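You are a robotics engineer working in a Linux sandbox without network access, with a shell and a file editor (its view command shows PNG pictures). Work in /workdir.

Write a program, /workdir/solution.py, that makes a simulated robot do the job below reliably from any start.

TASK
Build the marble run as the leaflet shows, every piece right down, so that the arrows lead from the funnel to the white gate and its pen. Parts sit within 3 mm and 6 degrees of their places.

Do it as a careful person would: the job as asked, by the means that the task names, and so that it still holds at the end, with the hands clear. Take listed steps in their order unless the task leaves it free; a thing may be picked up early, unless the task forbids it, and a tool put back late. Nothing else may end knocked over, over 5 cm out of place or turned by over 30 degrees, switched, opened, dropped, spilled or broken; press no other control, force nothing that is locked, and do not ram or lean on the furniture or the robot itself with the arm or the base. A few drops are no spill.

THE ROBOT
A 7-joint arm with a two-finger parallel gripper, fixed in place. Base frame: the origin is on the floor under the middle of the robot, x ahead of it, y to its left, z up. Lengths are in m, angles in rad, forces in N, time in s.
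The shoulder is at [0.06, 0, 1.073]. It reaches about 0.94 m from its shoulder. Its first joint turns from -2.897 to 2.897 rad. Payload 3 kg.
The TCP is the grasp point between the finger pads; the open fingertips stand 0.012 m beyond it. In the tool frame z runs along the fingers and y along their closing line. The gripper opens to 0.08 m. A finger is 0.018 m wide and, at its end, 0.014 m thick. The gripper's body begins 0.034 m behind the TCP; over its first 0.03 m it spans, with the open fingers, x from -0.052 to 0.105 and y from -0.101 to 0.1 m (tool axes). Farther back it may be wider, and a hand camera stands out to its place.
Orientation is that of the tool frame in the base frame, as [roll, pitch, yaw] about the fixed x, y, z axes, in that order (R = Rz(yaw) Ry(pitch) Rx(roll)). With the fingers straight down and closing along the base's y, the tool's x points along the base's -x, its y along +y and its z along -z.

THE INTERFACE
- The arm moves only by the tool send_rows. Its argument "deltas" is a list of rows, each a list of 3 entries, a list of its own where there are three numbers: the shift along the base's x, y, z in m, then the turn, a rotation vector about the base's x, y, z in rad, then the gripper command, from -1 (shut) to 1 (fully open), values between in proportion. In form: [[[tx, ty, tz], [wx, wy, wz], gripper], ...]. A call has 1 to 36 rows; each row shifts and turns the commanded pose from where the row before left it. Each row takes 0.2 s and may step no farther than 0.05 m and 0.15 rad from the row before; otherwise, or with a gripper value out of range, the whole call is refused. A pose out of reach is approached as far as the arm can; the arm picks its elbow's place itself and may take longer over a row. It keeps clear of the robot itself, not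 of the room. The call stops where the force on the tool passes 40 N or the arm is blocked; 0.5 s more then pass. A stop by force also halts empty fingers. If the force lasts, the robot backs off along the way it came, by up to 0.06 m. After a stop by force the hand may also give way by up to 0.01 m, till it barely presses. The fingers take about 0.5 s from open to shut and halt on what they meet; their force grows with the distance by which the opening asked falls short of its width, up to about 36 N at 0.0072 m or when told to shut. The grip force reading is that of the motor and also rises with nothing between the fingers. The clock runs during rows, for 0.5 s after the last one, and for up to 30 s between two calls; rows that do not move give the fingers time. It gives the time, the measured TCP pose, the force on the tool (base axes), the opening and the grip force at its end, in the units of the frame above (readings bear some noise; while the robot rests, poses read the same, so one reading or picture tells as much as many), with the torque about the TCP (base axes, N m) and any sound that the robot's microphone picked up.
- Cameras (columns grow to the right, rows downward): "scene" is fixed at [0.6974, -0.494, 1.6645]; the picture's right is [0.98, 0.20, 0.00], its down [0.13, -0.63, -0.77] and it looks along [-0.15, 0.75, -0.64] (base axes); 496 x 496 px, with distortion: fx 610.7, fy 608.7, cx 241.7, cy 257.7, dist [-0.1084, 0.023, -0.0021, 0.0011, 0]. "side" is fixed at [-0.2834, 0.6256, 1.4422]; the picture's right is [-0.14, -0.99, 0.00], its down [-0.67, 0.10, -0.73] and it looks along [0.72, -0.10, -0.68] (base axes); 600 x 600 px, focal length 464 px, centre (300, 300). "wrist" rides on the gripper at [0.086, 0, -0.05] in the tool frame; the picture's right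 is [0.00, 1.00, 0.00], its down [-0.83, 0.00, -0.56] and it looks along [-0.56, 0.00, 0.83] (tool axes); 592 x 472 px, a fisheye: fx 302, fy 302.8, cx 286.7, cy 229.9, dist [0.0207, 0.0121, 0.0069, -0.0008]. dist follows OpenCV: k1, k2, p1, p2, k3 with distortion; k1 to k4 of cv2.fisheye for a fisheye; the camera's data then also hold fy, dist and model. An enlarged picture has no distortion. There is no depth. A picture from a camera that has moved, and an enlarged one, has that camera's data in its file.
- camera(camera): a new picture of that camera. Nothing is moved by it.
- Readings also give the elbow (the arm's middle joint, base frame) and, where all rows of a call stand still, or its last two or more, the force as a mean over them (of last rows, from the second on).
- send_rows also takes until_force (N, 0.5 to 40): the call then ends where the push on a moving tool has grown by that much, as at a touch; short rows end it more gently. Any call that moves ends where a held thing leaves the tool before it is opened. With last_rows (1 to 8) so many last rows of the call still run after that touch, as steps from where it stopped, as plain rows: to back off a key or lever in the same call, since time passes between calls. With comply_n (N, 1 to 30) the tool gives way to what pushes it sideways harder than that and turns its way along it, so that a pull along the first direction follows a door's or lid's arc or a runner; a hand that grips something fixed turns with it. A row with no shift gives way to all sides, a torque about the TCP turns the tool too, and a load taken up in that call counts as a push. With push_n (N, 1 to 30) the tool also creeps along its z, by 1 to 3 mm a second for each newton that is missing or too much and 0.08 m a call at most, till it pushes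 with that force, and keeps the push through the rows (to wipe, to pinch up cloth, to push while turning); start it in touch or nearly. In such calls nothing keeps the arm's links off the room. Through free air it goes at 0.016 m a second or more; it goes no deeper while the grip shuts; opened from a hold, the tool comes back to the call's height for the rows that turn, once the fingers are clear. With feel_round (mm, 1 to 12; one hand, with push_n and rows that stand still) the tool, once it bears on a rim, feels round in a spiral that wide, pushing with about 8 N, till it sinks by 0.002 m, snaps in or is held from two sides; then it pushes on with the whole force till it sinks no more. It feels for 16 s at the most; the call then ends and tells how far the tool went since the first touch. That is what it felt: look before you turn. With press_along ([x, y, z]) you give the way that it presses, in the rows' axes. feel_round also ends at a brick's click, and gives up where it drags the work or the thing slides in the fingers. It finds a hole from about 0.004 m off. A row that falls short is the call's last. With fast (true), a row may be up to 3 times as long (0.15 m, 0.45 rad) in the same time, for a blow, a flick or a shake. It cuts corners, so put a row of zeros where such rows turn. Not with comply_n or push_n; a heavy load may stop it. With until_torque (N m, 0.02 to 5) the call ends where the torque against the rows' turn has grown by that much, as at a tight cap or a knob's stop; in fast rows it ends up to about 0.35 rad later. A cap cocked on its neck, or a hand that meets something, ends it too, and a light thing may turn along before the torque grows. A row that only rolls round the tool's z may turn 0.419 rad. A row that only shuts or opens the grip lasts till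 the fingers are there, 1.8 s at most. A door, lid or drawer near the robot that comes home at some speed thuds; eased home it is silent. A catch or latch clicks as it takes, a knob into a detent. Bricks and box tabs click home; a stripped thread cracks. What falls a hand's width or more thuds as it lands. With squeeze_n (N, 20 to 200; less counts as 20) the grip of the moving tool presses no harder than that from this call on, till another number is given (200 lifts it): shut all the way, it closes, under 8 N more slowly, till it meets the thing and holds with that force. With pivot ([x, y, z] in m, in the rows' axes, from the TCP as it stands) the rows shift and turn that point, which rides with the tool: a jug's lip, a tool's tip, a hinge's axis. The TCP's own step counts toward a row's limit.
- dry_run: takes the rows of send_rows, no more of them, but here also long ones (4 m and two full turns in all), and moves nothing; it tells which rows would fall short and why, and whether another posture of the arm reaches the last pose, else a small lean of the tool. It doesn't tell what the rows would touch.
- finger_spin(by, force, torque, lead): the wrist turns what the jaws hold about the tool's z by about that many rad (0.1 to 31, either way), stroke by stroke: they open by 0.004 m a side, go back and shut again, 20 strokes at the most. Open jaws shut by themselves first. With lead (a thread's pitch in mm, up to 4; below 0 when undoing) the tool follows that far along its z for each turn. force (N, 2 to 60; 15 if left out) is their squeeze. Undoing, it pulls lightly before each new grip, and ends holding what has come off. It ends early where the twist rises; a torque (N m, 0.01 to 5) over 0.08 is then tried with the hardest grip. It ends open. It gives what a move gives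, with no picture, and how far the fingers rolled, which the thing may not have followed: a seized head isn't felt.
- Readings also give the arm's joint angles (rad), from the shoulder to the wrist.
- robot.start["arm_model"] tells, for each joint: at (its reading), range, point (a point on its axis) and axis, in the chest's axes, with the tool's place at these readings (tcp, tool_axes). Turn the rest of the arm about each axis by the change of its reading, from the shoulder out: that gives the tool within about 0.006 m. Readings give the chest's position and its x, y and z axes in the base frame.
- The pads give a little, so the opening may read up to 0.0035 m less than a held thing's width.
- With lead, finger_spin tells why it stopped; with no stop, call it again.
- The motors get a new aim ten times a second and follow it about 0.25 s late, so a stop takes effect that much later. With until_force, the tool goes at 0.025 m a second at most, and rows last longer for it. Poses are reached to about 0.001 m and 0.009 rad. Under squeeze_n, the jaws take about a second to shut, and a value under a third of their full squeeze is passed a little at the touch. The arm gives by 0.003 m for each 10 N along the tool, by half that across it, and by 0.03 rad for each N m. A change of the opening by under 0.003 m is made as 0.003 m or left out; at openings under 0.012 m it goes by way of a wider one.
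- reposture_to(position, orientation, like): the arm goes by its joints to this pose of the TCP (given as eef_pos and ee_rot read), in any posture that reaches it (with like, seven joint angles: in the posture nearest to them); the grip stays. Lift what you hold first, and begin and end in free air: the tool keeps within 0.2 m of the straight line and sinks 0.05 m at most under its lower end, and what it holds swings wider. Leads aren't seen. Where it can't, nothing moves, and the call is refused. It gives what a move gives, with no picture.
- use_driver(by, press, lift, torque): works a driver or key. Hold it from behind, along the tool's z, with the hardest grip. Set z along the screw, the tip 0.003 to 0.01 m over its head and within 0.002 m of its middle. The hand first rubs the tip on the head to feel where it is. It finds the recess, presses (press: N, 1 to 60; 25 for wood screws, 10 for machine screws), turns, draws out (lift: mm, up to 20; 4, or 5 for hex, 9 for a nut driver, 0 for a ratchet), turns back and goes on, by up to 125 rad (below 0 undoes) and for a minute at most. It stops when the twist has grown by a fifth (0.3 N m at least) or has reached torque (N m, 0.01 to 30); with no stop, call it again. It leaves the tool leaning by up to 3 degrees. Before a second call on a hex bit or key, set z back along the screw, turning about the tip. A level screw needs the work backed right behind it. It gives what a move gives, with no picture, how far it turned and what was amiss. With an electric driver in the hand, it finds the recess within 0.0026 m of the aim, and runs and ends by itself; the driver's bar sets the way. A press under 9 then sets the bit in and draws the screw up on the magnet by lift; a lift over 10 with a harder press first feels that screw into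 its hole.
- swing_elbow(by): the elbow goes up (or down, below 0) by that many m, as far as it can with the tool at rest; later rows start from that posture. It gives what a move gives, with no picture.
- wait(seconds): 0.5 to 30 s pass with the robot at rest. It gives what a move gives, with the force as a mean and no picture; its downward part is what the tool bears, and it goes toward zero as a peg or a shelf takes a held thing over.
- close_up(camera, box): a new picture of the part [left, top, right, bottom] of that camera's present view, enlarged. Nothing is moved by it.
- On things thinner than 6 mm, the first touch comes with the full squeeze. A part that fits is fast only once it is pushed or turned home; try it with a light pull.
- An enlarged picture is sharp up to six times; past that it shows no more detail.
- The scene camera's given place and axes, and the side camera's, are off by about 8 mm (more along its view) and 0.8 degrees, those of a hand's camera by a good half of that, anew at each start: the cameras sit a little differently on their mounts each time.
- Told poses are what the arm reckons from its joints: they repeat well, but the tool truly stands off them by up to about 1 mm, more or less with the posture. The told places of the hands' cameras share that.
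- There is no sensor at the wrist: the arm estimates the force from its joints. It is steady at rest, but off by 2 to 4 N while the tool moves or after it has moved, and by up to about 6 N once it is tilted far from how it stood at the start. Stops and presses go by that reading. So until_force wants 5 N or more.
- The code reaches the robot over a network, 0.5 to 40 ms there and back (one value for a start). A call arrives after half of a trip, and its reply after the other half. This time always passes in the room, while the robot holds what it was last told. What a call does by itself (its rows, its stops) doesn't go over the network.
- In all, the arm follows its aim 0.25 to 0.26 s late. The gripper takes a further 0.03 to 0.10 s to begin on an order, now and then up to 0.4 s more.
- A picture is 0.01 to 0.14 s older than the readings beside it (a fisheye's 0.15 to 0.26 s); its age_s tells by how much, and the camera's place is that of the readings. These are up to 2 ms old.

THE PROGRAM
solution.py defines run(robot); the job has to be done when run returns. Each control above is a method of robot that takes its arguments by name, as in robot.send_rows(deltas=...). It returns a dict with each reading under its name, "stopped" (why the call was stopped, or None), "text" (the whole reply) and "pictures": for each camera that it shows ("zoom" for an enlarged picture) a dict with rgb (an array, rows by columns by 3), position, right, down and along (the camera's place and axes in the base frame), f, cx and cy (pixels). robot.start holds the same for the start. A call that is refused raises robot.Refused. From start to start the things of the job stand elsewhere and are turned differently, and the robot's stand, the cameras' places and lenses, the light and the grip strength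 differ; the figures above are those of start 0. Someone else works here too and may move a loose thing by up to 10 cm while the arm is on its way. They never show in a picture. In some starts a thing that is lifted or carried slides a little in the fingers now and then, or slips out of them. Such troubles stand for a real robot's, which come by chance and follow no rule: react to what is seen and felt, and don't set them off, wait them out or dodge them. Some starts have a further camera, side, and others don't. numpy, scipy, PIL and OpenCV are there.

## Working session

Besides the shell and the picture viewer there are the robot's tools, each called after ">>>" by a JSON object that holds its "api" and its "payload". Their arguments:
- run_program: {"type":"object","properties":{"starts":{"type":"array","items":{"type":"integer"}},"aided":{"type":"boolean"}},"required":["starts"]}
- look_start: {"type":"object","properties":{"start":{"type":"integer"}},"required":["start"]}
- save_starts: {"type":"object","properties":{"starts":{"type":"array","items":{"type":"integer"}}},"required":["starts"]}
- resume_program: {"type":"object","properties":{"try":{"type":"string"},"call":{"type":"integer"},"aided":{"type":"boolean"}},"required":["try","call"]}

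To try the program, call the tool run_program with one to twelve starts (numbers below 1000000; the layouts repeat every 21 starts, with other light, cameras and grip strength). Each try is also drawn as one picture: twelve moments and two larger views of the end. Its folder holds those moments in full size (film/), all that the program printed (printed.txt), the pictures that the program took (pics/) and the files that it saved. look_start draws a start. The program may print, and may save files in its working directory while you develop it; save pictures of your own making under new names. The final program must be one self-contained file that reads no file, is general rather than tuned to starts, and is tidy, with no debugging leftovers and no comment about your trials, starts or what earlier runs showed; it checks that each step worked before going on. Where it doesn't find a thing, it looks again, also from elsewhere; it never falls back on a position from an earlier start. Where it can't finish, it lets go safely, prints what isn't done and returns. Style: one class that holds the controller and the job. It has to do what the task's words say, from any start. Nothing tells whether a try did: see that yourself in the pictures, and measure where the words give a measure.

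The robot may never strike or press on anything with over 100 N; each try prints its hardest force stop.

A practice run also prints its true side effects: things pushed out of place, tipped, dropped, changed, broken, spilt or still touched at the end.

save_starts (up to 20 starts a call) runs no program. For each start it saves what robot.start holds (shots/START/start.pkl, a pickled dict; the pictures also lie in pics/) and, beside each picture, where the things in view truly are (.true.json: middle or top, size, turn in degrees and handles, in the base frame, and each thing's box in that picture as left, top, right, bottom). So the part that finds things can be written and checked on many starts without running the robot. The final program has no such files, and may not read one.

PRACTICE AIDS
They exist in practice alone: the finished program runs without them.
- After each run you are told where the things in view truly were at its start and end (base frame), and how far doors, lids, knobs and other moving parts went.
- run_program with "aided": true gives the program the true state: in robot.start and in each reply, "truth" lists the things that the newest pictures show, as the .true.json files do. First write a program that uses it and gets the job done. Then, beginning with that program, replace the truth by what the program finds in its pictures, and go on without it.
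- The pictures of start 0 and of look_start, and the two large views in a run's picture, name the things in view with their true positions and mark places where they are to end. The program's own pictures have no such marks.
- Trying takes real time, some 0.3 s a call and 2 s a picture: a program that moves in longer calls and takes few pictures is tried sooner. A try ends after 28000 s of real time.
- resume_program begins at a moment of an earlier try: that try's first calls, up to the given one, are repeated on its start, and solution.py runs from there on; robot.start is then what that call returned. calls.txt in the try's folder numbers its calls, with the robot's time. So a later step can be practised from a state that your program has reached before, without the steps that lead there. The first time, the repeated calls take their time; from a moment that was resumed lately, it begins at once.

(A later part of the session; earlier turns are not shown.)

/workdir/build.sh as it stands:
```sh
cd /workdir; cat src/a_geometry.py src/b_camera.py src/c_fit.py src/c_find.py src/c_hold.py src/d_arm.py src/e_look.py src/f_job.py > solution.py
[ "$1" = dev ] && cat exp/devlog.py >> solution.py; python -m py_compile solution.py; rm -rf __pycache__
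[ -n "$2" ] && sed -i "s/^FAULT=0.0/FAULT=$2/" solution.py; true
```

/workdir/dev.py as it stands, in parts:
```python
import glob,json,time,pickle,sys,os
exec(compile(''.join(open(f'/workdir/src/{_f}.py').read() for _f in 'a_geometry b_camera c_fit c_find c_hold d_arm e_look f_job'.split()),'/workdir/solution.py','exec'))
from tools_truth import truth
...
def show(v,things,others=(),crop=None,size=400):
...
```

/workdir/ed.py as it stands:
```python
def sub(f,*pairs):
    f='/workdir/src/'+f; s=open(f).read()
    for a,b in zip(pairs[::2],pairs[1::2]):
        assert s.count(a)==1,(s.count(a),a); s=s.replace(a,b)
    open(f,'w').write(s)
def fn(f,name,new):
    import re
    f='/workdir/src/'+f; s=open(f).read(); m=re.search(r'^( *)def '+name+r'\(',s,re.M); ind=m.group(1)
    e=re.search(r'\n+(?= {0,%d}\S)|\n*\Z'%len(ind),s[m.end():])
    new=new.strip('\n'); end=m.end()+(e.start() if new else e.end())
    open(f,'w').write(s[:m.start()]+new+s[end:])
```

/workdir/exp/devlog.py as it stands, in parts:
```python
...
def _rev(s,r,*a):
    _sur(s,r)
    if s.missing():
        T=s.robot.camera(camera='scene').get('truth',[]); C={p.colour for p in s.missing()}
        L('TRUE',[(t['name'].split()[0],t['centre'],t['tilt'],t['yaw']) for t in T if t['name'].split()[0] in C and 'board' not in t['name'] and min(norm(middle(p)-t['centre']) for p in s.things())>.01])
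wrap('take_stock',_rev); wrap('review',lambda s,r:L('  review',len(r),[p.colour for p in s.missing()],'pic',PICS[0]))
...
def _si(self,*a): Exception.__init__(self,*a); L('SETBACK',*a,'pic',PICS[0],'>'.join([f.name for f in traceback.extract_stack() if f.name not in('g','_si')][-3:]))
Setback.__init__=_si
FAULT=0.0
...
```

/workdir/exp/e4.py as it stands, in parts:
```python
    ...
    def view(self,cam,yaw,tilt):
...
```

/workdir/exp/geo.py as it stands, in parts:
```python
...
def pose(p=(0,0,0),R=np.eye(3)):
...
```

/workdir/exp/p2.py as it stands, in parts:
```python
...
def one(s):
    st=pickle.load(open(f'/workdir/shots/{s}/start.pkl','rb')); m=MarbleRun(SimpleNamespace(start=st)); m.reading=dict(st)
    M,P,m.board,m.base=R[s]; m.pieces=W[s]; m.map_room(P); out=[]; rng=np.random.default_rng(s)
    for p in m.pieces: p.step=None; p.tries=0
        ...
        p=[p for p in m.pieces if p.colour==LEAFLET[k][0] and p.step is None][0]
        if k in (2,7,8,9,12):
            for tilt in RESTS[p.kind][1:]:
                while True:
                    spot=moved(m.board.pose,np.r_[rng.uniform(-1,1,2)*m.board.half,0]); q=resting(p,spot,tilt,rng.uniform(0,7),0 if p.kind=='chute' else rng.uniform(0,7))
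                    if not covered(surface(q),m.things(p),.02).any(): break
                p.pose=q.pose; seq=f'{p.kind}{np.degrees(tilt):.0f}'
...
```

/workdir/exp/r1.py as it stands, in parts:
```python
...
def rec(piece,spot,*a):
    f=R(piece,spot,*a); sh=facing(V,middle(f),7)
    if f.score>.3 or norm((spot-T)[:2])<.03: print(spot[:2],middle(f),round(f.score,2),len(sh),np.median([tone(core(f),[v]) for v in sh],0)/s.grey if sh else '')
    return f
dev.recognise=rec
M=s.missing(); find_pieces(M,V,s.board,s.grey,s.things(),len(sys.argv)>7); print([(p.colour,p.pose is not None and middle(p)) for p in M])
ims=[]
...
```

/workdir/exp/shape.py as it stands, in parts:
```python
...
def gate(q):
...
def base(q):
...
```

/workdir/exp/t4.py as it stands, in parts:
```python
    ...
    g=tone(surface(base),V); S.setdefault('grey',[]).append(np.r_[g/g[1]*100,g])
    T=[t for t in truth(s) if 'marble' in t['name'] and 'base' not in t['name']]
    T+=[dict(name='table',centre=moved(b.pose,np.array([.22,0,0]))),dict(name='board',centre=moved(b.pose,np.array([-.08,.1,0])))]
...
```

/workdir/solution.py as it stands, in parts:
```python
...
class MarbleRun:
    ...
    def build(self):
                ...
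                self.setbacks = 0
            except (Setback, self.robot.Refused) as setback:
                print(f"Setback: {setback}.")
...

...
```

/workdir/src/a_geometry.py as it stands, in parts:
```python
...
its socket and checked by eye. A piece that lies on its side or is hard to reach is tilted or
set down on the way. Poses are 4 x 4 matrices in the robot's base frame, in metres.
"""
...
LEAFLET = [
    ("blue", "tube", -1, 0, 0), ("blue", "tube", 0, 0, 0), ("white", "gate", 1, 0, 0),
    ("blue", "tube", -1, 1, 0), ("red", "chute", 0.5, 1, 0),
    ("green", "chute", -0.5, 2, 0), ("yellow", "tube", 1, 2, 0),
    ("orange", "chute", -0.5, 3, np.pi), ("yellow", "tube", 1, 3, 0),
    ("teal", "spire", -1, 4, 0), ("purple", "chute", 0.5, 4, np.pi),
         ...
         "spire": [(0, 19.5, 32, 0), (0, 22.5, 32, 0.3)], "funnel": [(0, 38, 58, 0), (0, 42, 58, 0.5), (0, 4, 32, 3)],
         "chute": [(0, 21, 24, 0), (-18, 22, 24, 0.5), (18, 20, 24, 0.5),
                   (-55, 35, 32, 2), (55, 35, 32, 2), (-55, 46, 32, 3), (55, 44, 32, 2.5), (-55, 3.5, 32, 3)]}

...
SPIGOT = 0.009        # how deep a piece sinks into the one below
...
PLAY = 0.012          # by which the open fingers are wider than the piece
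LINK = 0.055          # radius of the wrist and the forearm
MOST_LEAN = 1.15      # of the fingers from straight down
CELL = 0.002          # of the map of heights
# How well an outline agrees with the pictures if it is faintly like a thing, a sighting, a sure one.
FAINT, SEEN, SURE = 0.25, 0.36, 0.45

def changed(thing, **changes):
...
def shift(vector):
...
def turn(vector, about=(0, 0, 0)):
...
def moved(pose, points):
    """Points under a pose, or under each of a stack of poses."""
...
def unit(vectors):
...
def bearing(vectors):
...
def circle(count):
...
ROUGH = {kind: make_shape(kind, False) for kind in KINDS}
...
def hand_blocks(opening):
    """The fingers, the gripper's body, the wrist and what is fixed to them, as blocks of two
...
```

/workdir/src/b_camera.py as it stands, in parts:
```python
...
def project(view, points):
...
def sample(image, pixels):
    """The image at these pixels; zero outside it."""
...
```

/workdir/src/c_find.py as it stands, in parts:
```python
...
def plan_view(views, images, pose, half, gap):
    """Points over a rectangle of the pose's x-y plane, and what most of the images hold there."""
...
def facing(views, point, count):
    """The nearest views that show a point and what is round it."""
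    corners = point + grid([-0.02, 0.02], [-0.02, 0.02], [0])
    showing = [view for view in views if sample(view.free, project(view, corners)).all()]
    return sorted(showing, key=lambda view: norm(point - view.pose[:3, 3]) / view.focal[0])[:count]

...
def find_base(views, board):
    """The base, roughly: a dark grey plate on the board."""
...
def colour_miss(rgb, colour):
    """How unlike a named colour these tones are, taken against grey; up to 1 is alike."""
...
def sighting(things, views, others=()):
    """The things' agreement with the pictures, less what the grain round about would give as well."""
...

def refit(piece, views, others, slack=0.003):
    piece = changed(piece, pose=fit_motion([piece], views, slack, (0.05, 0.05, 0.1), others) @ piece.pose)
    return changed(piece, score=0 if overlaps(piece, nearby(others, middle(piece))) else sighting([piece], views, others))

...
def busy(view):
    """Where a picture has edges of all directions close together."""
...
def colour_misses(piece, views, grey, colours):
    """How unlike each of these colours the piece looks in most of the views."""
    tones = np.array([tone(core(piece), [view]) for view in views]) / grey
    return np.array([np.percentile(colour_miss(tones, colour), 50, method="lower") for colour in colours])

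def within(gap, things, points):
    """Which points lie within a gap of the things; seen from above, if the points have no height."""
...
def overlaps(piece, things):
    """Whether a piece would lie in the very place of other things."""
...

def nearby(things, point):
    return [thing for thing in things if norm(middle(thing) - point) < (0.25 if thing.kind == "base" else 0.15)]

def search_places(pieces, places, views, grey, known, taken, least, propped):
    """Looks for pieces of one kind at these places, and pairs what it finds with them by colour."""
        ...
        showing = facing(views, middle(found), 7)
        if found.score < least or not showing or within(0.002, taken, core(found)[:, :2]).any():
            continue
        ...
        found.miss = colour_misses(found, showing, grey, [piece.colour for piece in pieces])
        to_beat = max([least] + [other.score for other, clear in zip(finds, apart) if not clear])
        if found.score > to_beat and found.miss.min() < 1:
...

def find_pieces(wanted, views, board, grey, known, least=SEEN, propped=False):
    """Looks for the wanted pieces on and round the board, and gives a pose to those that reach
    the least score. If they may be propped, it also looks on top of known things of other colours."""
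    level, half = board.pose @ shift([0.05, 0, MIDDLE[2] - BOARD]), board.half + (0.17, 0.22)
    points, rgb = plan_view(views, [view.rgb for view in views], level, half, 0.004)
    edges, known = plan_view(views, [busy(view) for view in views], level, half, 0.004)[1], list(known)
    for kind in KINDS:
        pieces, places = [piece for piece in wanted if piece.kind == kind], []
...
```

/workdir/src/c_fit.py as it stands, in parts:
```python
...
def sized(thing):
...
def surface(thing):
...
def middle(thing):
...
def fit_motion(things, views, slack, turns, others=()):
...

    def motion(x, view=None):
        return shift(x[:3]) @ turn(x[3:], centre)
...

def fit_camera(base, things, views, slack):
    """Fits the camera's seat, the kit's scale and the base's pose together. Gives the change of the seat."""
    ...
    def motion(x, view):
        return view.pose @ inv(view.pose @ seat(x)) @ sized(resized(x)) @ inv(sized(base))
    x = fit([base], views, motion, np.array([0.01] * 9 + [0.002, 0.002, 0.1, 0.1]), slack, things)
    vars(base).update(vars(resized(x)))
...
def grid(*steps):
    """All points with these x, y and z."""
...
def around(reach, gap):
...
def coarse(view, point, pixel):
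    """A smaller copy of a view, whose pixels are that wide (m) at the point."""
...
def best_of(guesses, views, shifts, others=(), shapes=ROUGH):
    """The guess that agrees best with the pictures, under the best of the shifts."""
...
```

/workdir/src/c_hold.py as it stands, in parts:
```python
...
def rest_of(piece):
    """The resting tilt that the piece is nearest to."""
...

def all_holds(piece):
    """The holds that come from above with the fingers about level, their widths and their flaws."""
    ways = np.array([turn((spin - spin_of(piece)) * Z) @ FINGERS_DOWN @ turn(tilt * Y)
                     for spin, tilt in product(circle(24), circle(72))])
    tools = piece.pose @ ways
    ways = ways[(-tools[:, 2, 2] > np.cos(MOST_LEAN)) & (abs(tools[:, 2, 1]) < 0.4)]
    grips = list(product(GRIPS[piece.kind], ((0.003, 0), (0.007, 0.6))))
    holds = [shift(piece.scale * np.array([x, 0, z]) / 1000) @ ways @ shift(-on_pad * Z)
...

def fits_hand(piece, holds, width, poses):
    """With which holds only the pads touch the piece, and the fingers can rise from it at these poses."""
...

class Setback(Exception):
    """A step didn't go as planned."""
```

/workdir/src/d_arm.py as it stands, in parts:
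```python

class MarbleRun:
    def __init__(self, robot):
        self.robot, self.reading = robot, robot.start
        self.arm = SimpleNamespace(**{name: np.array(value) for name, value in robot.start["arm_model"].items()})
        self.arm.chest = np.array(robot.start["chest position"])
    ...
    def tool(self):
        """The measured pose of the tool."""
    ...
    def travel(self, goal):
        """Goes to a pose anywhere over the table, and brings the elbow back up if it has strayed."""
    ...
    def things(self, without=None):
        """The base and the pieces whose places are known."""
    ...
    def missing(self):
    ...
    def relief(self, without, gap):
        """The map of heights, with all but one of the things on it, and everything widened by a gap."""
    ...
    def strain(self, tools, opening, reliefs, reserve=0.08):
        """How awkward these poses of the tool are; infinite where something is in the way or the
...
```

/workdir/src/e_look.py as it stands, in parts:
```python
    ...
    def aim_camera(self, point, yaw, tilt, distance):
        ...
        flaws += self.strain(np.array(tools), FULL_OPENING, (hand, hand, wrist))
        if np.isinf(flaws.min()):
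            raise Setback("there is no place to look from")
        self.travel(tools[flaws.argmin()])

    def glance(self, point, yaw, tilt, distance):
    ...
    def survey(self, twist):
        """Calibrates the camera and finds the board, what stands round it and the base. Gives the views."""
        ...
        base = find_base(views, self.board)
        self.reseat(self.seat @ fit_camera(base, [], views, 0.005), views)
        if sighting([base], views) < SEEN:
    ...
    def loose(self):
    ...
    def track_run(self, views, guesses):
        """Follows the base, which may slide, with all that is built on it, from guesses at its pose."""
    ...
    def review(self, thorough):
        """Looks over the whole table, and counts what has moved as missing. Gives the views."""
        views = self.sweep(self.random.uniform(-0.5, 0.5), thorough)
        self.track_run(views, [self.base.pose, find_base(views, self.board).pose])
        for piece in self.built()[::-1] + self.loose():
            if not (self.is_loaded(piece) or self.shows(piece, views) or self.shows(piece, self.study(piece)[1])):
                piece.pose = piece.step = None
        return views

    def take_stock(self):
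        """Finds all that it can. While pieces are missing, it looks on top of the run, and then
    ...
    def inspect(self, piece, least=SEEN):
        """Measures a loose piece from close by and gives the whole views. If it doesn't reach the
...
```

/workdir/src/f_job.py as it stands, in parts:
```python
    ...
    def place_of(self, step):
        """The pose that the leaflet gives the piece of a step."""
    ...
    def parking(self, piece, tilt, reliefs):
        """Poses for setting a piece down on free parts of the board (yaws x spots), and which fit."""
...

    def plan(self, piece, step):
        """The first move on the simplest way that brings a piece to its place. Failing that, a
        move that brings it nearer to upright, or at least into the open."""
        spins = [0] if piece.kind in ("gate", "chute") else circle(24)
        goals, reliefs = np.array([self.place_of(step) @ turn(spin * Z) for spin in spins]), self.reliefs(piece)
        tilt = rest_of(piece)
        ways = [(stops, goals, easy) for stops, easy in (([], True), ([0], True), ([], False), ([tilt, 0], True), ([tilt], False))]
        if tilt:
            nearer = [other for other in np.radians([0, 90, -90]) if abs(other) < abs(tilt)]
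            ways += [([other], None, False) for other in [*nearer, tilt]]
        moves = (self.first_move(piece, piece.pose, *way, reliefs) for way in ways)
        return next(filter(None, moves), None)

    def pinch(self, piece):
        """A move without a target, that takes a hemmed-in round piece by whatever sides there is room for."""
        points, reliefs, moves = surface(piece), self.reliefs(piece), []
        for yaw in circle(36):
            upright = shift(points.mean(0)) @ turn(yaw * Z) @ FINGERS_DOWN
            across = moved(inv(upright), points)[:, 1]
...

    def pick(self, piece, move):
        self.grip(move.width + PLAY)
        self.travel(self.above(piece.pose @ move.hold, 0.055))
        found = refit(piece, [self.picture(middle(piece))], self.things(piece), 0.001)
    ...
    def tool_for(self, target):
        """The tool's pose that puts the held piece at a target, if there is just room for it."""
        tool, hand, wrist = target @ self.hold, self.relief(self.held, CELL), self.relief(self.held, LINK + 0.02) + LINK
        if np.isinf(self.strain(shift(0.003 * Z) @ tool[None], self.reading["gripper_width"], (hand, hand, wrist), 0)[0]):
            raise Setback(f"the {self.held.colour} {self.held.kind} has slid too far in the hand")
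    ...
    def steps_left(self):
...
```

View /tmp/m.png

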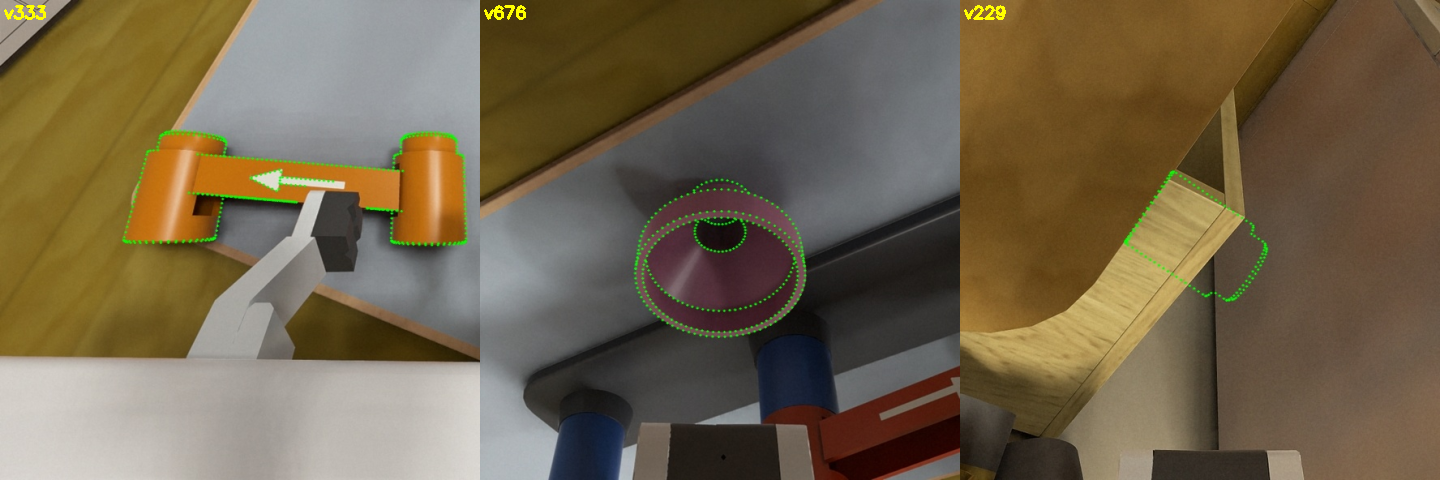

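```bash
cd /workdir && sed -n 60,80p src/b_camera.py && python - <<'E'
from ed import *
sub('c_find.py',"def search_places(pieces, places, views, grey, known, taken, least, propped):","def search_places(pieces, places, views, grey, known, taken, propped):",
"if found.score < least or not showing","if found.score < FAINT or not showing","to_beat = max([least] +","to_beat = max([FAINT] +",
"known, least=SEEN, propped=False):","known, propped=False):","known, taken, least, propped):","known, taken, propped):",
"""gives a pose to those that reach
    the least score. If they may be propped, it also looks on top of known things of other colours.""","""gives a pose and a score to those that
    show. If they may be propped, it also looks on top of known things of other colours.""",
"""    points, rgb = plan_view(views, [view.rgb for view in views], level, half, 0.004)
    edges, known = plan_view(views, [busy(view) for view in views], level, half, 0.004)[1], list(known)
""","""    clear = [seen_past(view, [thing for thing in known if thing.pose[2, 3] > level[2, 3]]) for view in views]
    points, rgb = plan_view(clear, [view.rgb for view in views], level, half, 0.004)
    edges, known = plan_view(clear, [busy(view) for view in views], level, half, 0.004)[1], list(known)
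""","def nearby(",'''def seen_past(view, things):
    """A copy of a view that leaves out what these things hide."""
    free = view.free.copy()
    for thing in things:
        for quad in project(view, moved(sized(thing), ROUGH[thing.kind].quads)):
            cv2.fillConvexPoly(free, quad.round().astype(np.int32), 0)
    return changed(view, free=free)


def nearby(''',
'np.percentile(colour_miss(tones, colour), 50, method="lower")','np.percentile(colour_miss(tones, colour), 35, method="lower")',
'"""How unlike each of these colours the piece looks in most of the views."""','"""How unlike each of these colours the piece looks, allowing for views in which it is hidden."""')
sub('e_look.py',"""        if np.isinf(flaws.min()):
            raise Setback("there is no place to look from")
        self.travel(tools[flaws.argmin()])""","""        if np.isfinite(flaws.min()):
            self.travel(tools[flaws.argmin()])""")
fn('e_look.py','take_stock','''
    def hunt(self, views, phantoms, propped=False):
        """Looks for the missing pieces in the views, and from close by at those it isn't sure of.
        What turns out to be something else is added to the phantoms."""
        wanted = self.missing()
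        find_pieces(wanted, views, self.board, self.grey, self.things() + phantoms, propped)
        for piece in wanted:
            guess = changed(piece)
            if piece.pose is not None and piece.score < SURE and not self.inspect(piece, SURE):
                phantoms.append(guess)

    def take_stock(self):
        """Finds where everything is. While pieces are missing, it also looks on top of the run, and
        then over the table again, from nearer by."""
        phantoms = []
        self.hunt(self.review(thorough=False) if self.base else self.survey(0.3 * self.setbacks), phantoms)
        for step in self.steps_left()[:2]:
            for piece in [piece for piece in self.missing() if piece.colour == LEAFLET[step][0]][:1]:
                piece.pose = self.place_of(step)
                self.inspect(piece, SURE)
        views = self.review(thorough=True) if self.missing() else []
        for propped in (False, False, True, True):
            if self.missing():
                self.hunt(views, phantoms, propped)
''')
sub('a_geometry.py',"0.25, 0.36, 0.45","0.25, 0.36, 0.48")
sub('../exp/r1.py',"if f.score>.3 or","if","p.pose is not None and middle(p))","p.pose is not None and (middle(p),p.score))")
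sub('../exp/devlog.py',"t['tilt']","t.get('tilt')","'board' not in t['name']","'marble' in t['name']")
E
export OMP_NUM_THREADS=1 OPENBLAS_NUM_THREADS=1; (python exp/r1.py 027_start16 601 608 .413 .498 .773|tail -3;  python exp/r1.py 027_start16 621 632 .413 .498 .773|tail -3) > /tmp/a.txt 2>&1 & python exp/r1.py 025_start7 49 56 .602 .175 .762 | tail -1;  python exp/r1.py 027_start16 645 652 .413 .498 .773|tail -3; wait; cat /tmp/a.txt
```

```text
    free = np.isinf(crossings(mount[:3, 3], moved(mount, sight.reshape(-1, 3)), hand)).all(1).reshape(sight.shape[:2])
    free = cv2.erode((free & (sight[..., 2] > 0.47)).astype(np.uint8), np.ones((3, 3)))
    return cv2.resize(free, (width, height), interpolation=cv2.INTER_NEAREST)


def match_views(views):
    """Spots that two views share: the numbers of both views, and the spot's ray in each."""
    sift, spots, pairs = cv2.SIFT_create(1500, contrastThreshold=0.015, enable_precise_upscale=True), [], []
    for view in views:
        keys, looks = sift.detectAndCompute(cv2.cvtColor(view.rgb, cv2.COLOR_RGB2GRAY), view.free)
        spots.append((rays(view, np.array([key.pt for key in keys])), np.sqrt(looks / looks.sum(1, keepdims=True))))
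    for i, j in combinations(range(len(views)), 2):
        apart = 1 - spots[i][1] @ spots[j][1].T
        nearest, best = apart.argmin(1), np.partition(apart, 1, axis=1)
        sure = np.flatnonzero((best[:, 0] < 0.55 * best[:, 1]) & (apart.argmin(0)[nearest] == np.arange(len(apart))))
        pairs += [((i, j), (spots[i][0][k], spots[j][0][nearest[k]])) for k in sure]
    return map(np.array, zip(*pairs))


def calibrate(views):
    """How the camera truly sits against its told place, and the room's spots that show it."""
[('white', (array([0.604, 0.174, 0.763]), np.float64(0.34809367795006163)))]
['pink'] [63. 61. 55.]
[('pink', False)]
['pink'] [63. 61. 55.]
[('pink', False)]
['pink'] [63. 61. 55.]
[0.413 0.512] [0.413 0.498 0.773] 0.29 7 [1.095 0.754 0.582]
[('pink', False)]
```

```bash
cd /workdir && export OMP_NUM_THREADS=1 OPENBLAS_NUM_THREADS=1; python exp/r1.py 027_start16 621 632 .413 .498 .773 >/dev/null; cp /tmp/m.png /tmp/m1.png; python exp/r1.py 027_start16 601 608 .413 .498 .773 >/dev/null; python mont.py /tmp/m.png 1 900 /tmp/m.png /tmp/m1.png
```

```text
(no output)
```

View /tmp/m.png

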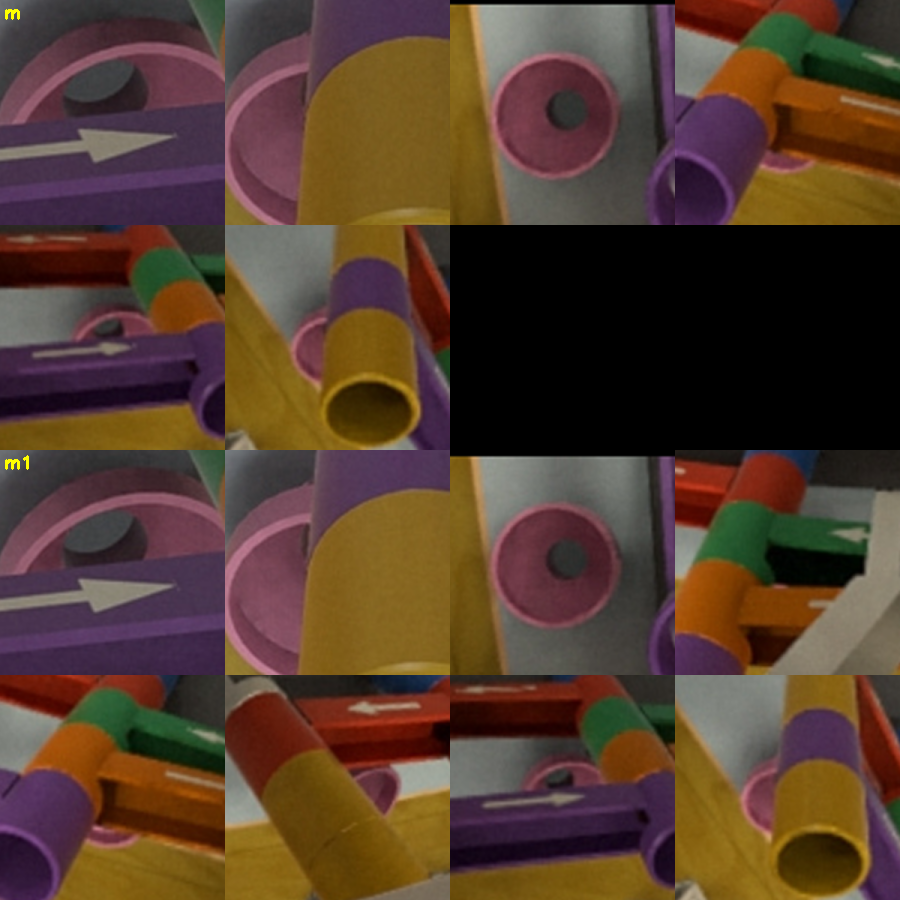

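```bash
cd /workdir && sed -n '/^def overlay/,$p' src/b_camera.py && python - <<'E'
from ed import *
sub('c_find.py',"    clear = [seen_past","    views = [seen_past","plan_view(clear, [view.rgb","plan_view(views, [view.rgb","plan_view(clear, [busy","plan_view(views, [busy",
"""    corners = point + grid([-0.02, 0.02], [-0.02, 0.02], [0])
    showing = [view for view in views if sample(view.free, project(view, corners)).all()]""",
"""    points = point + grid(around(0.02, 0.02), around(0.02, 0.02), [0])
    showing = [view for view in views if sample(view.free, project(view, points)).mean() > 0.7]""",
"that show a point and what is round it","that show most of what is round a point")
sub('e_look.py',"""        self.track_run(views, [self.base.pose, find_base(views, self.board).pose])
""","""        self.track_run(views, [self.base.pose, find_base(views, self.board).pose])
        for point in moved(self.base.pose, grid([-0.09, 0.09], [-0.11, 0.11], [0])) if thorough else ():
            views.append(self.glance(point, bearing(point - self.shoulder) + 2.7, 0.6, 0.3))
""")
E
export OMP_NUM_THREADS=1 OPENBLAS_NUM_THREADS=1; (python exp/r1.py 027_start16 597 604 .413 .498 .773|tail -3;  python exp/r1.py 027_start16 617 628 .413 .498 .773|tail -3) > /tmp/a.txt 2>&1 &  python exp/r1.py 027_start16 641 648 .413 .498 .773|tail -3; wait; cat /tmp/a.txt; grep -B8 "review 8 .'pink'. pic 608" runs/027_start16/log.txt | cut -c1-120
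```

```text
def overlay(views, images, points):
    """What each view's image holds at these points; NaN where the view doesn't show them."""
    layers = []
    for view, image in zip(views, images):
        pixels = project(view, points)
        layers.append(sample(image, pixels).astype(np.float32))
        layers[-1][sample(view.free, pixels) == 0] = np.nan
    return np.array(layers)


def middling(layers):
    """The median of the layers that aren't NaN; zero where all are."""
    count = np.isfinite(layers).sum(0, keepdims=True)
    ranks = np.concatenate([(count - 1) // 2, count // 2])
    return np.nan_to_num(np.take_along_axis(np.sort(layers, 0), ranks, 0).mean(0))
['pink'] [63. 61. 55.]
[0.413 0.512] [0.413 0.494 0.778] 0.5 7 [1.143 0.934 0.691]
[('pink', (array([0.413, 0.494, 0.778]), np.float64(0.5134988778034864)))]
['pink'] [63. 61. 55.]
[0.41  0.514] [0.413 0.504 0.767] 0.52 7 [1.286 1.082 0.564]
[('pink', (array([0.413, 0.504, 0.767]), np.float64(0.5076354282115946)))]
['pink'] [63. 61. 55.]
[0.413 0.512] [0.416 0.494 0.769] 0.63 7 [1.095 0.902 0.909]
[('pink', (array([0.416, 0.494, 0.769]), np.float64(0.6093125245806711)))]
[3383]   lower (-1.0) xy (-0.9 0.1)
[3388]   grip 0.0622 40.8
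[3396] SETBACK the pink funnel isn't in the hand pic 592 travel>follow>check_grip
[3431]   track True (-0.1 0.5 -0.6)(0.1 -0.0 -0.1) 0.59
[3431]    refit shows yellow 0.00 (0.0 0.0 0.0)(0.0 0.0 0.0) []
[3441]    refit shows yellow 0.76 (0.4 0.1 0.7)(-0.1 0.0 2.2) [602, 604]
[3441]    refit shows teal 0.00 (0.0 0.0 0.0)(0.0 0.0 0.0) []
[3449]    refit shows teal 0.84 (-0.3 -0.6 1.2)(-0.1 -0.4 0.4) [608, 606]
[3449]   review 8 ['pink'] pic 608
```

```bash
cd /workdir && python - <<'E'
from ed import *
import re
sub('c_hold.py','''

class Setback(Exception):
    """A step didn't go as planned."""
''','')
for f in 'd_arm e_look f_job'.split():
    s=open(f'src/{f}.py').read(); open(f'src/{f}.py','w').write(s.replace('raise Setback(','raise RuntimeError(').replace('except (Setback,','except (RuntimeError, ValueError, cv2.error,'))
sub('d_arm.py','class MarbleRun:\n','class MarbleRun:\n    """The controller and the job. A step that doesn\'t go as planned raises RuntimeError: a setback."""\n\n')
sub('../exp/devlog.py','Setback.__init__=_si','class RuntimeError(Exception): __init__=_si')
E
sh build.sh; awk 'length>120{print FILENAME":"FNR": "$0}' src/*; python - <<'E'
import ast,re
s=open('/workdir/solution.py').read(); t=ast.parse(s)
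for n in ast.walk(t):
    if isinstance(n,ast.FunctionDef):
        if len(re.findall(r'\b'+n.name+r'\b',s))<2: print('unused fn',n.name)
        used={x.id for x in ast.walk(n) if isinstance(x,ast.Name) and isinstance(x.ctx,ast.Load)}
        for a in [a.arg for a in n.args.args]+[x.id for x in ast.walk(n) if isinstance(x,ast.Name) and isinstance(x.ctx,ast.Store)]:
            if a not in used and a!='_': print('unused',n.name,a)
    if isinstance(n,(ast.Import,ast.ImportFrom)):
        for a in n.names:
            if len(re.findall(r'\b'+(a.asname or a.name)+r'\b',s))<2: print('imp',a.name)
for n in set(re.findall(r'^([A-Z_]+) =',s,re.M)):
    if len(re.findall(r'\b'+n+r'\b',s))<2: print('const',n)
E
sed -n '/^def calibrate/,/^def overlay/p' src/b_camera.py; wc solution.py
```

```text
src/a_geometry.py:213:     return changed(gate, strokes=gate.strokes[:, keep], one=gate.one[keep], other=gate.other[keep], sharp=gate.sharp[keep])
src/c_find.py:138:     return changed(piece, score=0 if overlaps(piece, nearby(others, middle(piece))) else sighting([piece], views, others))
src/c_find.py:169:     askew = refit(best_of(guesses, [coarse(view, middle(piece), 0.001) for view in views], shifts, others), views, others)
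src/c_fit.py:40:         parallel = shape.normals[np.where(front[shape.one], shape.one, shape.other)[edge]] @ shape.normals[front].T > 0.9
src/c_hold.py:15:         sheet = grid(np.arange(spots[on, 1].min() - 0.08, spots[on, 1].max() + 0.08, 0.003), np.arange(0, 0.3, 0.003), [1])
src/d_arm.py:168:         return [thing for thing in (self.base, *self.pieces) if thing and thing.pose is not None and thing is not without]
src/f_job.py:25:         poses = np.array([[resting(piece, spot, tilt, yaw, spin_of(piece)).pose for spot in chosen] for yaw in circle(16)])
src/f_job.py:47:             some = np.flatnonzero((widths == width) & np.isfinite(flaws) & (-level[:, 2] > np.cos(MOST_LEAN)) & (abs(level[:, 1]) < 0.4))
src/f_job.py:60:                     not stops or goals is None or self.first_move(piece, targets[yaw, spot], stops[1:], goals, easy, reliefs)):
src/f_job.py:70:         ways = [(stops, goals, easy) for stops, easy in (([], True), ([0], True), ([], False), ([tilt, 0], True), ([tilt], False))]
src/f_job.py:83:             tools = np.array([upright @ shift((across.min() + across.max()) / 2 * Y) @ turn(lean * Y) @ shift(-0.005 * Z)
src/f_job.py:135:         if np.isinf(self.strain(shift(0.003 * Z) @ tool[None], self.reading["gripper_width"], (hand, hand, wrist), 0)[0]):
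unused motion view
unused fn __init__
unused above self
def calibrate(views):
    """How the camera truly sits against its told place, and the room's spots that show it."""
    numbers, sights = match_views(views)
    told = np.array([view.told for view in views])

    def lines(x):
        poses = (told @ shift(x[:3]) @ turn(x[3:]))[numbers]
        return poses[..., :3, 3].swapaxes(0, 1), (poses[..., :3, :3] @ sights[..., None])[..., 0].swapaxes(0, 1)

    def misses(x):
        (here, there), (a, b) = lines(x)
        planes = np.cross(there - here, [a, b])
        return (planes[0] * b).sum(1) / (norm(planes, axis=(0, 2)) + 1e-9)
    x = np.zeros(6)
    for noise in (0.01, 0.003, 0.001):
        x = least_squares(misses, x, loss="cauchy", f_scale=noise, x_scale=0.01).x
    (here, there), (a, b) = lines(x)
    across = np.cross(a, b)
    depth = (np.cross(there - here, b) * across).sum(1) / ((across ** 2).sum(1) + 1e-12)
    good = (abs(misses(x)) < 0.0025) & (norm(across, axis=1) > 0.2) & (depth > 0.1)
    return shift(x[:3]) @ turn(x[3:]), (here + a * depth[:, None])[good]


def overlay(views, images, points):
 1548 10296 83875 solution.py
```

```bash
cd /workdir && python - <<'E'
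from ed import *
sub('a_geometry.py',"one=gate.one[keep], other=gate.other[keep], sharp","one=gate.one[keep], other=gate.other[keep],\n                   sharp",
"""Poses are 4 x 4 matrices in the robot's base frame, in metres.""","""After any setback the robot takes stock of the table and carries on from what
it finds. Poses are 4 x 4 matrices in the robot's base frame, in metres.""")
sub('c_find.py',"""def refit(piece, views, others, slack=0.003):
""",'''def refit(piece, views, others, slack=0.003):
    """The piece, fitted to the pictures from its present pose, with its score."""
''',"""    return changed(piece, score=0 if overlaps(piece, nearby(others, middle(piece))) else sighting([piece], views, others))""",
"""    coincides = within(0.002, nearby(others, middle(piece)), surface(piece)).mean() > 0.5
    return changed(piece, score=0 if coincides else sighting([piece], views, others))""",
"""    askew = refit(best_of(guesses, [coarse(view, middle(piece), 0.001) for view in views], shifts, others), views, others)
    same = refit(piece, views, others)
""","""    small = [coarse(view, middle(piece), 0.001) for view in views]
    askew, same = refit(best_of(guesses, small, shifts, others), views, others), refit(piece, views, others)
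""")
fn('c_find.py','overlaps','')
sub('c_fit.py',"""        parallel = shape.normals[np.where(front[shape.one], shape.one, shape.other)[edge]] @ shape.normals[front].T > 0.9
""","""        faces = np.where(front[shape.one], shape.one, shape.other)[edge]
        parallel = shape.normals[faces] @ shape.normals[front].T > 0.9
""","def motion(x, view=None):","def motion(x, _view=None):","def fit_camera(base, things, views, slack):","def fit_camera(base, views, slack):","0.1, 0.1]), slack, things)","0.1, 0.1]), slack)")
s=open('src/e_look.py').read(); open('src/e_look.py','w').write(s.replace('fit_camera(base, [], ','fit_camera(base, '))
sub('c_hold.py',"""        sheet = grid(np.arange(spots[on, 1].min() - 0.08, spots[on, 1].max() + 0.08, 0.003), np.arange(0, 0.3, 0.003), [1])
""","""        breadth = np.arange(spots[on, 1].min() - 0.08, spots[on, 1].max() + 0.08, 0.003)
        sheet = grid(breadth, np.arange(0, 0.3, 0.003), [1])
""",'''def all_holds(piece):
    """The holds that come from above with the fingers about level, their widths and their flaws."""''','''def from_above(tools):
    """At which poses the fingers point downward and close about level."""
    return (-tools[:, 2, 2] > np.cos(MOST_LEAN)) & (abs(tools[:, 2, 1]) < 0.4)


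def above(tool, height):
    """The pose from which the open fingers come down round a piece."""
    return shift(height * unit(Z - tool[2, 1] * tool[:3, 1])) @ tool


def all_holds(piece):
    """The holds that come from above, their widths and their flaws."""''',"""    tools = piece.pose @ ways
    ways = ways[(-tools[:, 2, 2] > np.cos(MOST_LEAN)) & (abs(tools[:, 2, 1]) < 0.4)]
""","""    ways = ways[from_above(piece.pose @ ways)]
""","def fits_hand(",'''def rubs_column(piece, holds, width):
    """With which holds the fingertips would meet the column that the piece goes into."""
    tips = moved(holds, hand_blocks(width)[[0, 3], 0].reshape(-1, 3))[..., 2].min(1)
    on_trough = (piece.kind == "chute") & (abs(holds[:, 0, 3]) < 0.035)
    return ~on_trough & (tips < piece.scale * SPIGOT - 0.0012)


def fits_hand(''')
sub('d_arm.py',"(self.base, *self.pieces) if thing and thing.pose","(self.base, *self.pieces)\n                if thing and thing.pose")
fn('f_job.py','above','')
s=open('src/f_job.py').read(); open('src/f_job.py','w').write(s.replace('self.above(','above('))
sub('f_job.py',"for spot in chosen] for yaw in circle(16)])","for spot in chosen]\n                          for yaw in circle(16)])",
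'''        tool, hand, wrist = target @ self.hold, self.relief(self.held, CELL), self.relief(self.held, LINK + 0.02) + LINK
        if np.isinf(self.strain(shift(0.003 * Z) @ tool[None], self.reading["gripper_width"], (hand, hand, wrist), 0)[0]):''',
'''        tool, hand = target @ self.hold, self.relief(self.held, CELL)
        reliefs = hand, hand, self.relief(self.held, LINK + 0.02) + LINK
        if np.isinf(self.strain(shift(0.003 * Z) @ tool[None], self.reading["gripper_width"], reliefs, 0)[0]):''',
"""    def pick(self, piece, move):
""",'''    def pick(self, piece, move):
        """Makes sure that the piece is still there, grips it and lifts it."""
''')
fn('f_job.py','first_move','''
    def move_costs(self, piece, holds, flaws, width, targets, reliefs):
        """How awkward it is to take a piece to these targets (yaws x spots) by each of these holds.
        Only the holds that are best for picking it up are tried."""
        costs = np.full((*targets.shape[:2], len(holds)), np.inf)
        ends, some = (piece.pose, targets[0, 0]), np.flatnonzero(np.isfinite(flaws) & from_above(targets[0, 0] @ holds))
        for pose in ends:
            corners = moved(pose @ holds[some], hand_blocks(width + PLAY).reshape(-1, 3))
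            some = some[corners[..., 2].min(1) > self.ground.min()]
        picks = flaws[some] + self.strain(piece.pose @ holds[some], width + PLAY, reliefs)
        leans = np.arccos(-(targets[0, 0] @ holds[some])[:, 2, 2].clip(-1))
        best = np.argsort(picks + 2 * leans ** 2)[:min(np.isfinite(picks).sum(), 600)]
        best = best[fits_hand(piece, holds[some[best]], width, ends)][:40 if targets.shape[1] > 1 else 120]
        puts = self.strain((targets[:, :, None] @ holds[some[best]]).reshape(-1, 4, 4), width + PLAY, reliefs)
        costs[..., some[best]] = picks[best] + puts.reshape(*targets.shape[:2], len(best))
        return costs

    def first_move(self, piece, pose, stops, goals, easy, reliefs):
        """The hold, its width and the target of the first move that takes a piece from a pose to
        one of the goals, setting it down at these tilts on the way. In an easy insertion the
        fingers point down and have a good hold."""
        there = changed(piece, pose=pose)
        holds, widths, flaws = all_holds(there)
        if stops:
            targets, fitting = self.parking(piece, stops[0], reliefs)
        else:
            targets, fitting = goals[:, None], np.ones((len(goals), 1), bool)
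            flaws[rubs_column(piece, holds, widths.max()) | easy & ((holds[:, 2, 2] > -0.93) | (flaws >= 2))] = np.inf
        flaws += self.random.uniform(0, 0.4 + 0.3 * self.setbacks, len(holds))    # so as not to repeat a bad hold
        costs = np.full((*fitting.shape, len(holds)), np.inf)
        for width in set(widths):
            some = widths == width
            costs[..., some] = self.move_costs(there, holds[some], flaws[some], width, targets, reliefs)
        costs[~fitting] = np.inf
        for yaw in np.argsort(costs.min((1, 2)))[:4 if stops == [0] else None]:
            spot, hold = np.unravel_index(costs[yaw].argmin(), costs[yaw].shape)
            if np.isinf(costs[yaw, spot, hold]):
                break
            move = SimpleNamespace(hold=holds[hold], width=widths[hold], target=targets[yaw, spot], final=not stops)
            if move.final or goals is None or self.first_move(piece, move.target, stops[1:], goals, easy, reliefs):
                return move
        return None
''')
fn('f_job.py','plan','''
    def plan(self, piece, step):
        """The first move on the simplest way that brings a piece to its place, if that is free.
        Failing that, a move that brings it nearer to upright, or at least into the open."""
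        spins = [0] if piece.kind in ("gate", "chute") else circle(24)
        goals = np.array([self.place_of(step) @ turn(spin * Z) for spin in spins])
        tilt, reliefs = rest_of(piece), self.reliefs(piece)
        others = [other for other in self.loose() if other is not piece]
        if within(0.003, others, surface(changed(piece, pose=goals[0]))).any():
            return None
        ways = [([], goals, True), ([0], goals, True), ([], goals, False)]
        ways += [([tilt, 0], goals, True), ([tilt], goals, False)]
        if tilt:
            nearer = [other for other in np.radians([0, 90, -90]) if abs(other) < abs(tilt)]
            ways += [([other], None, False) for other in [*nearer, tilt]]
        moves = (self.first_move(piece, piece.pose, *way, reliefs) for way in ways)
        return next(filter(None, moves), None)
''')
sub('f_job.py',"""            tools = np.array([upright @ shift((across.min() + across.max()) / 2 * Y) @ turn(lean * Y) @ shift(-0.005 * Z)
                              for lean in around(0.9, 0.1)])
""","""            centred = upright @ shift((across.min() + across.max()) / 2 * Y)
            tools = np.array([centred @ turn(lean * Y) @ shift(-0.005 * Z) for lean in around(0.9, 0.1)])
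""")
E
sh build.sh; awk 'length>120{print FILENAME":"FNR": "$0}' src/*; export OMP_NUM_THREADS=1 OPENBLAS_NUM_THREADS=1; sed -i 's/covered(surface(q),m.things(p),.02)/within(.02,m.things(p),surface(q)[:,:2])/' exp/p2.py; time timeout 500 python exp/p2.py 0 10 11 13
```

```text
0 0.94 gate90>F50 gate180>90>0>F5 chute90>0>F10 chute-90>0>F5 chute180>180>180>180>180>180>180 tube90>0>F15 tube180>180>90>90>0>F15 spire90>NONE spire117>117>F60 funnel62>F20 funnel180>90>0>F10
10 0.92 gate90>0>F0 gate180>90>0>F5 chute90>90>0>F5 chute-90>90>0>F0 chute180>180>180>180>180>180>180 tube90>NONE tube180>90>F55 spire90>90>0>F5 spire117>90>0>F0 funnel62>0>F0 funnel180>90>0>F10
13 0.98 gate90>0>F5 gate180>90>0>F5 chute90>90>0>F5 chute-90>90>0>F0 chute180>90>90>0>F5 tube90>0>F10 tube180>90>0>F10 spire90>F55 spire117>NONE funnel62>62>0>F5 funnel180>90>0>F5
11 0.93 gate90>90>0>F5 gate180>90>0>F5 chute90>NONE chute-90>0>F5 chute180>180>180>180>180>180>180 tube90>NONE tube180>180>90>90>0>F5 spire90>0>F5 spire117>90>0>F5 funnel62>0>F0 funnel180>180>90>0>F5
real	3m3.064s
user	5m6.389s
sys	0m4.783s
```

```bash
cd /workdir && python - <<'E'
from ed import *
sub('a_geometry.py',"""(18, 20, 24, 0.5),
                   (-55, 35, 32, 2), (55, 35, 32, 2), (-55, 46, 32, 3), (55, 44, 32, 2.5), (-55, 3.5, 32, 3)]}""",
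"""(18, 20, 24, 0.5), (-55, 35, 32, 2), (55, 35, 32, 2),
                   (-55, 46, 32, 3), (55, 44, 32, 2.5), (-55, 3.5, 32, 3), (-55, 1.5, 32, 4)]}""")
E
sed 's/if k in (2,7,8,9,12)/if k in (7,)/; s/RESTS\[p.kind\]\[1:\]/RESTS[p.kind][3:]/' exp/p2.py > /tmp/p2.py; export OMP_NUM_THREADS=1 OPENBLAS_NUM_THREADS=1; timeout 500 python /tmp/p2.py 0 10 11 13; grep -h "PLAN.*chute" runs/02[57]*/log.txt | awk '{print int(($10+10)/30)*30}' | sort -n | uniq -c; sh build.sh dev; grep -n "^FAULT" solution.py
```

```text
10 0.92 chute180>90>0>F5
11 0.93 chute180>180>90>90>0>F5
0 0.94 chute180>180>180>90>90>90>90
13 0.98 chute180>180>90>90>0>F5
     48 0
      1 60
     16 90
      1 180
1638:FAULT=0.0
```

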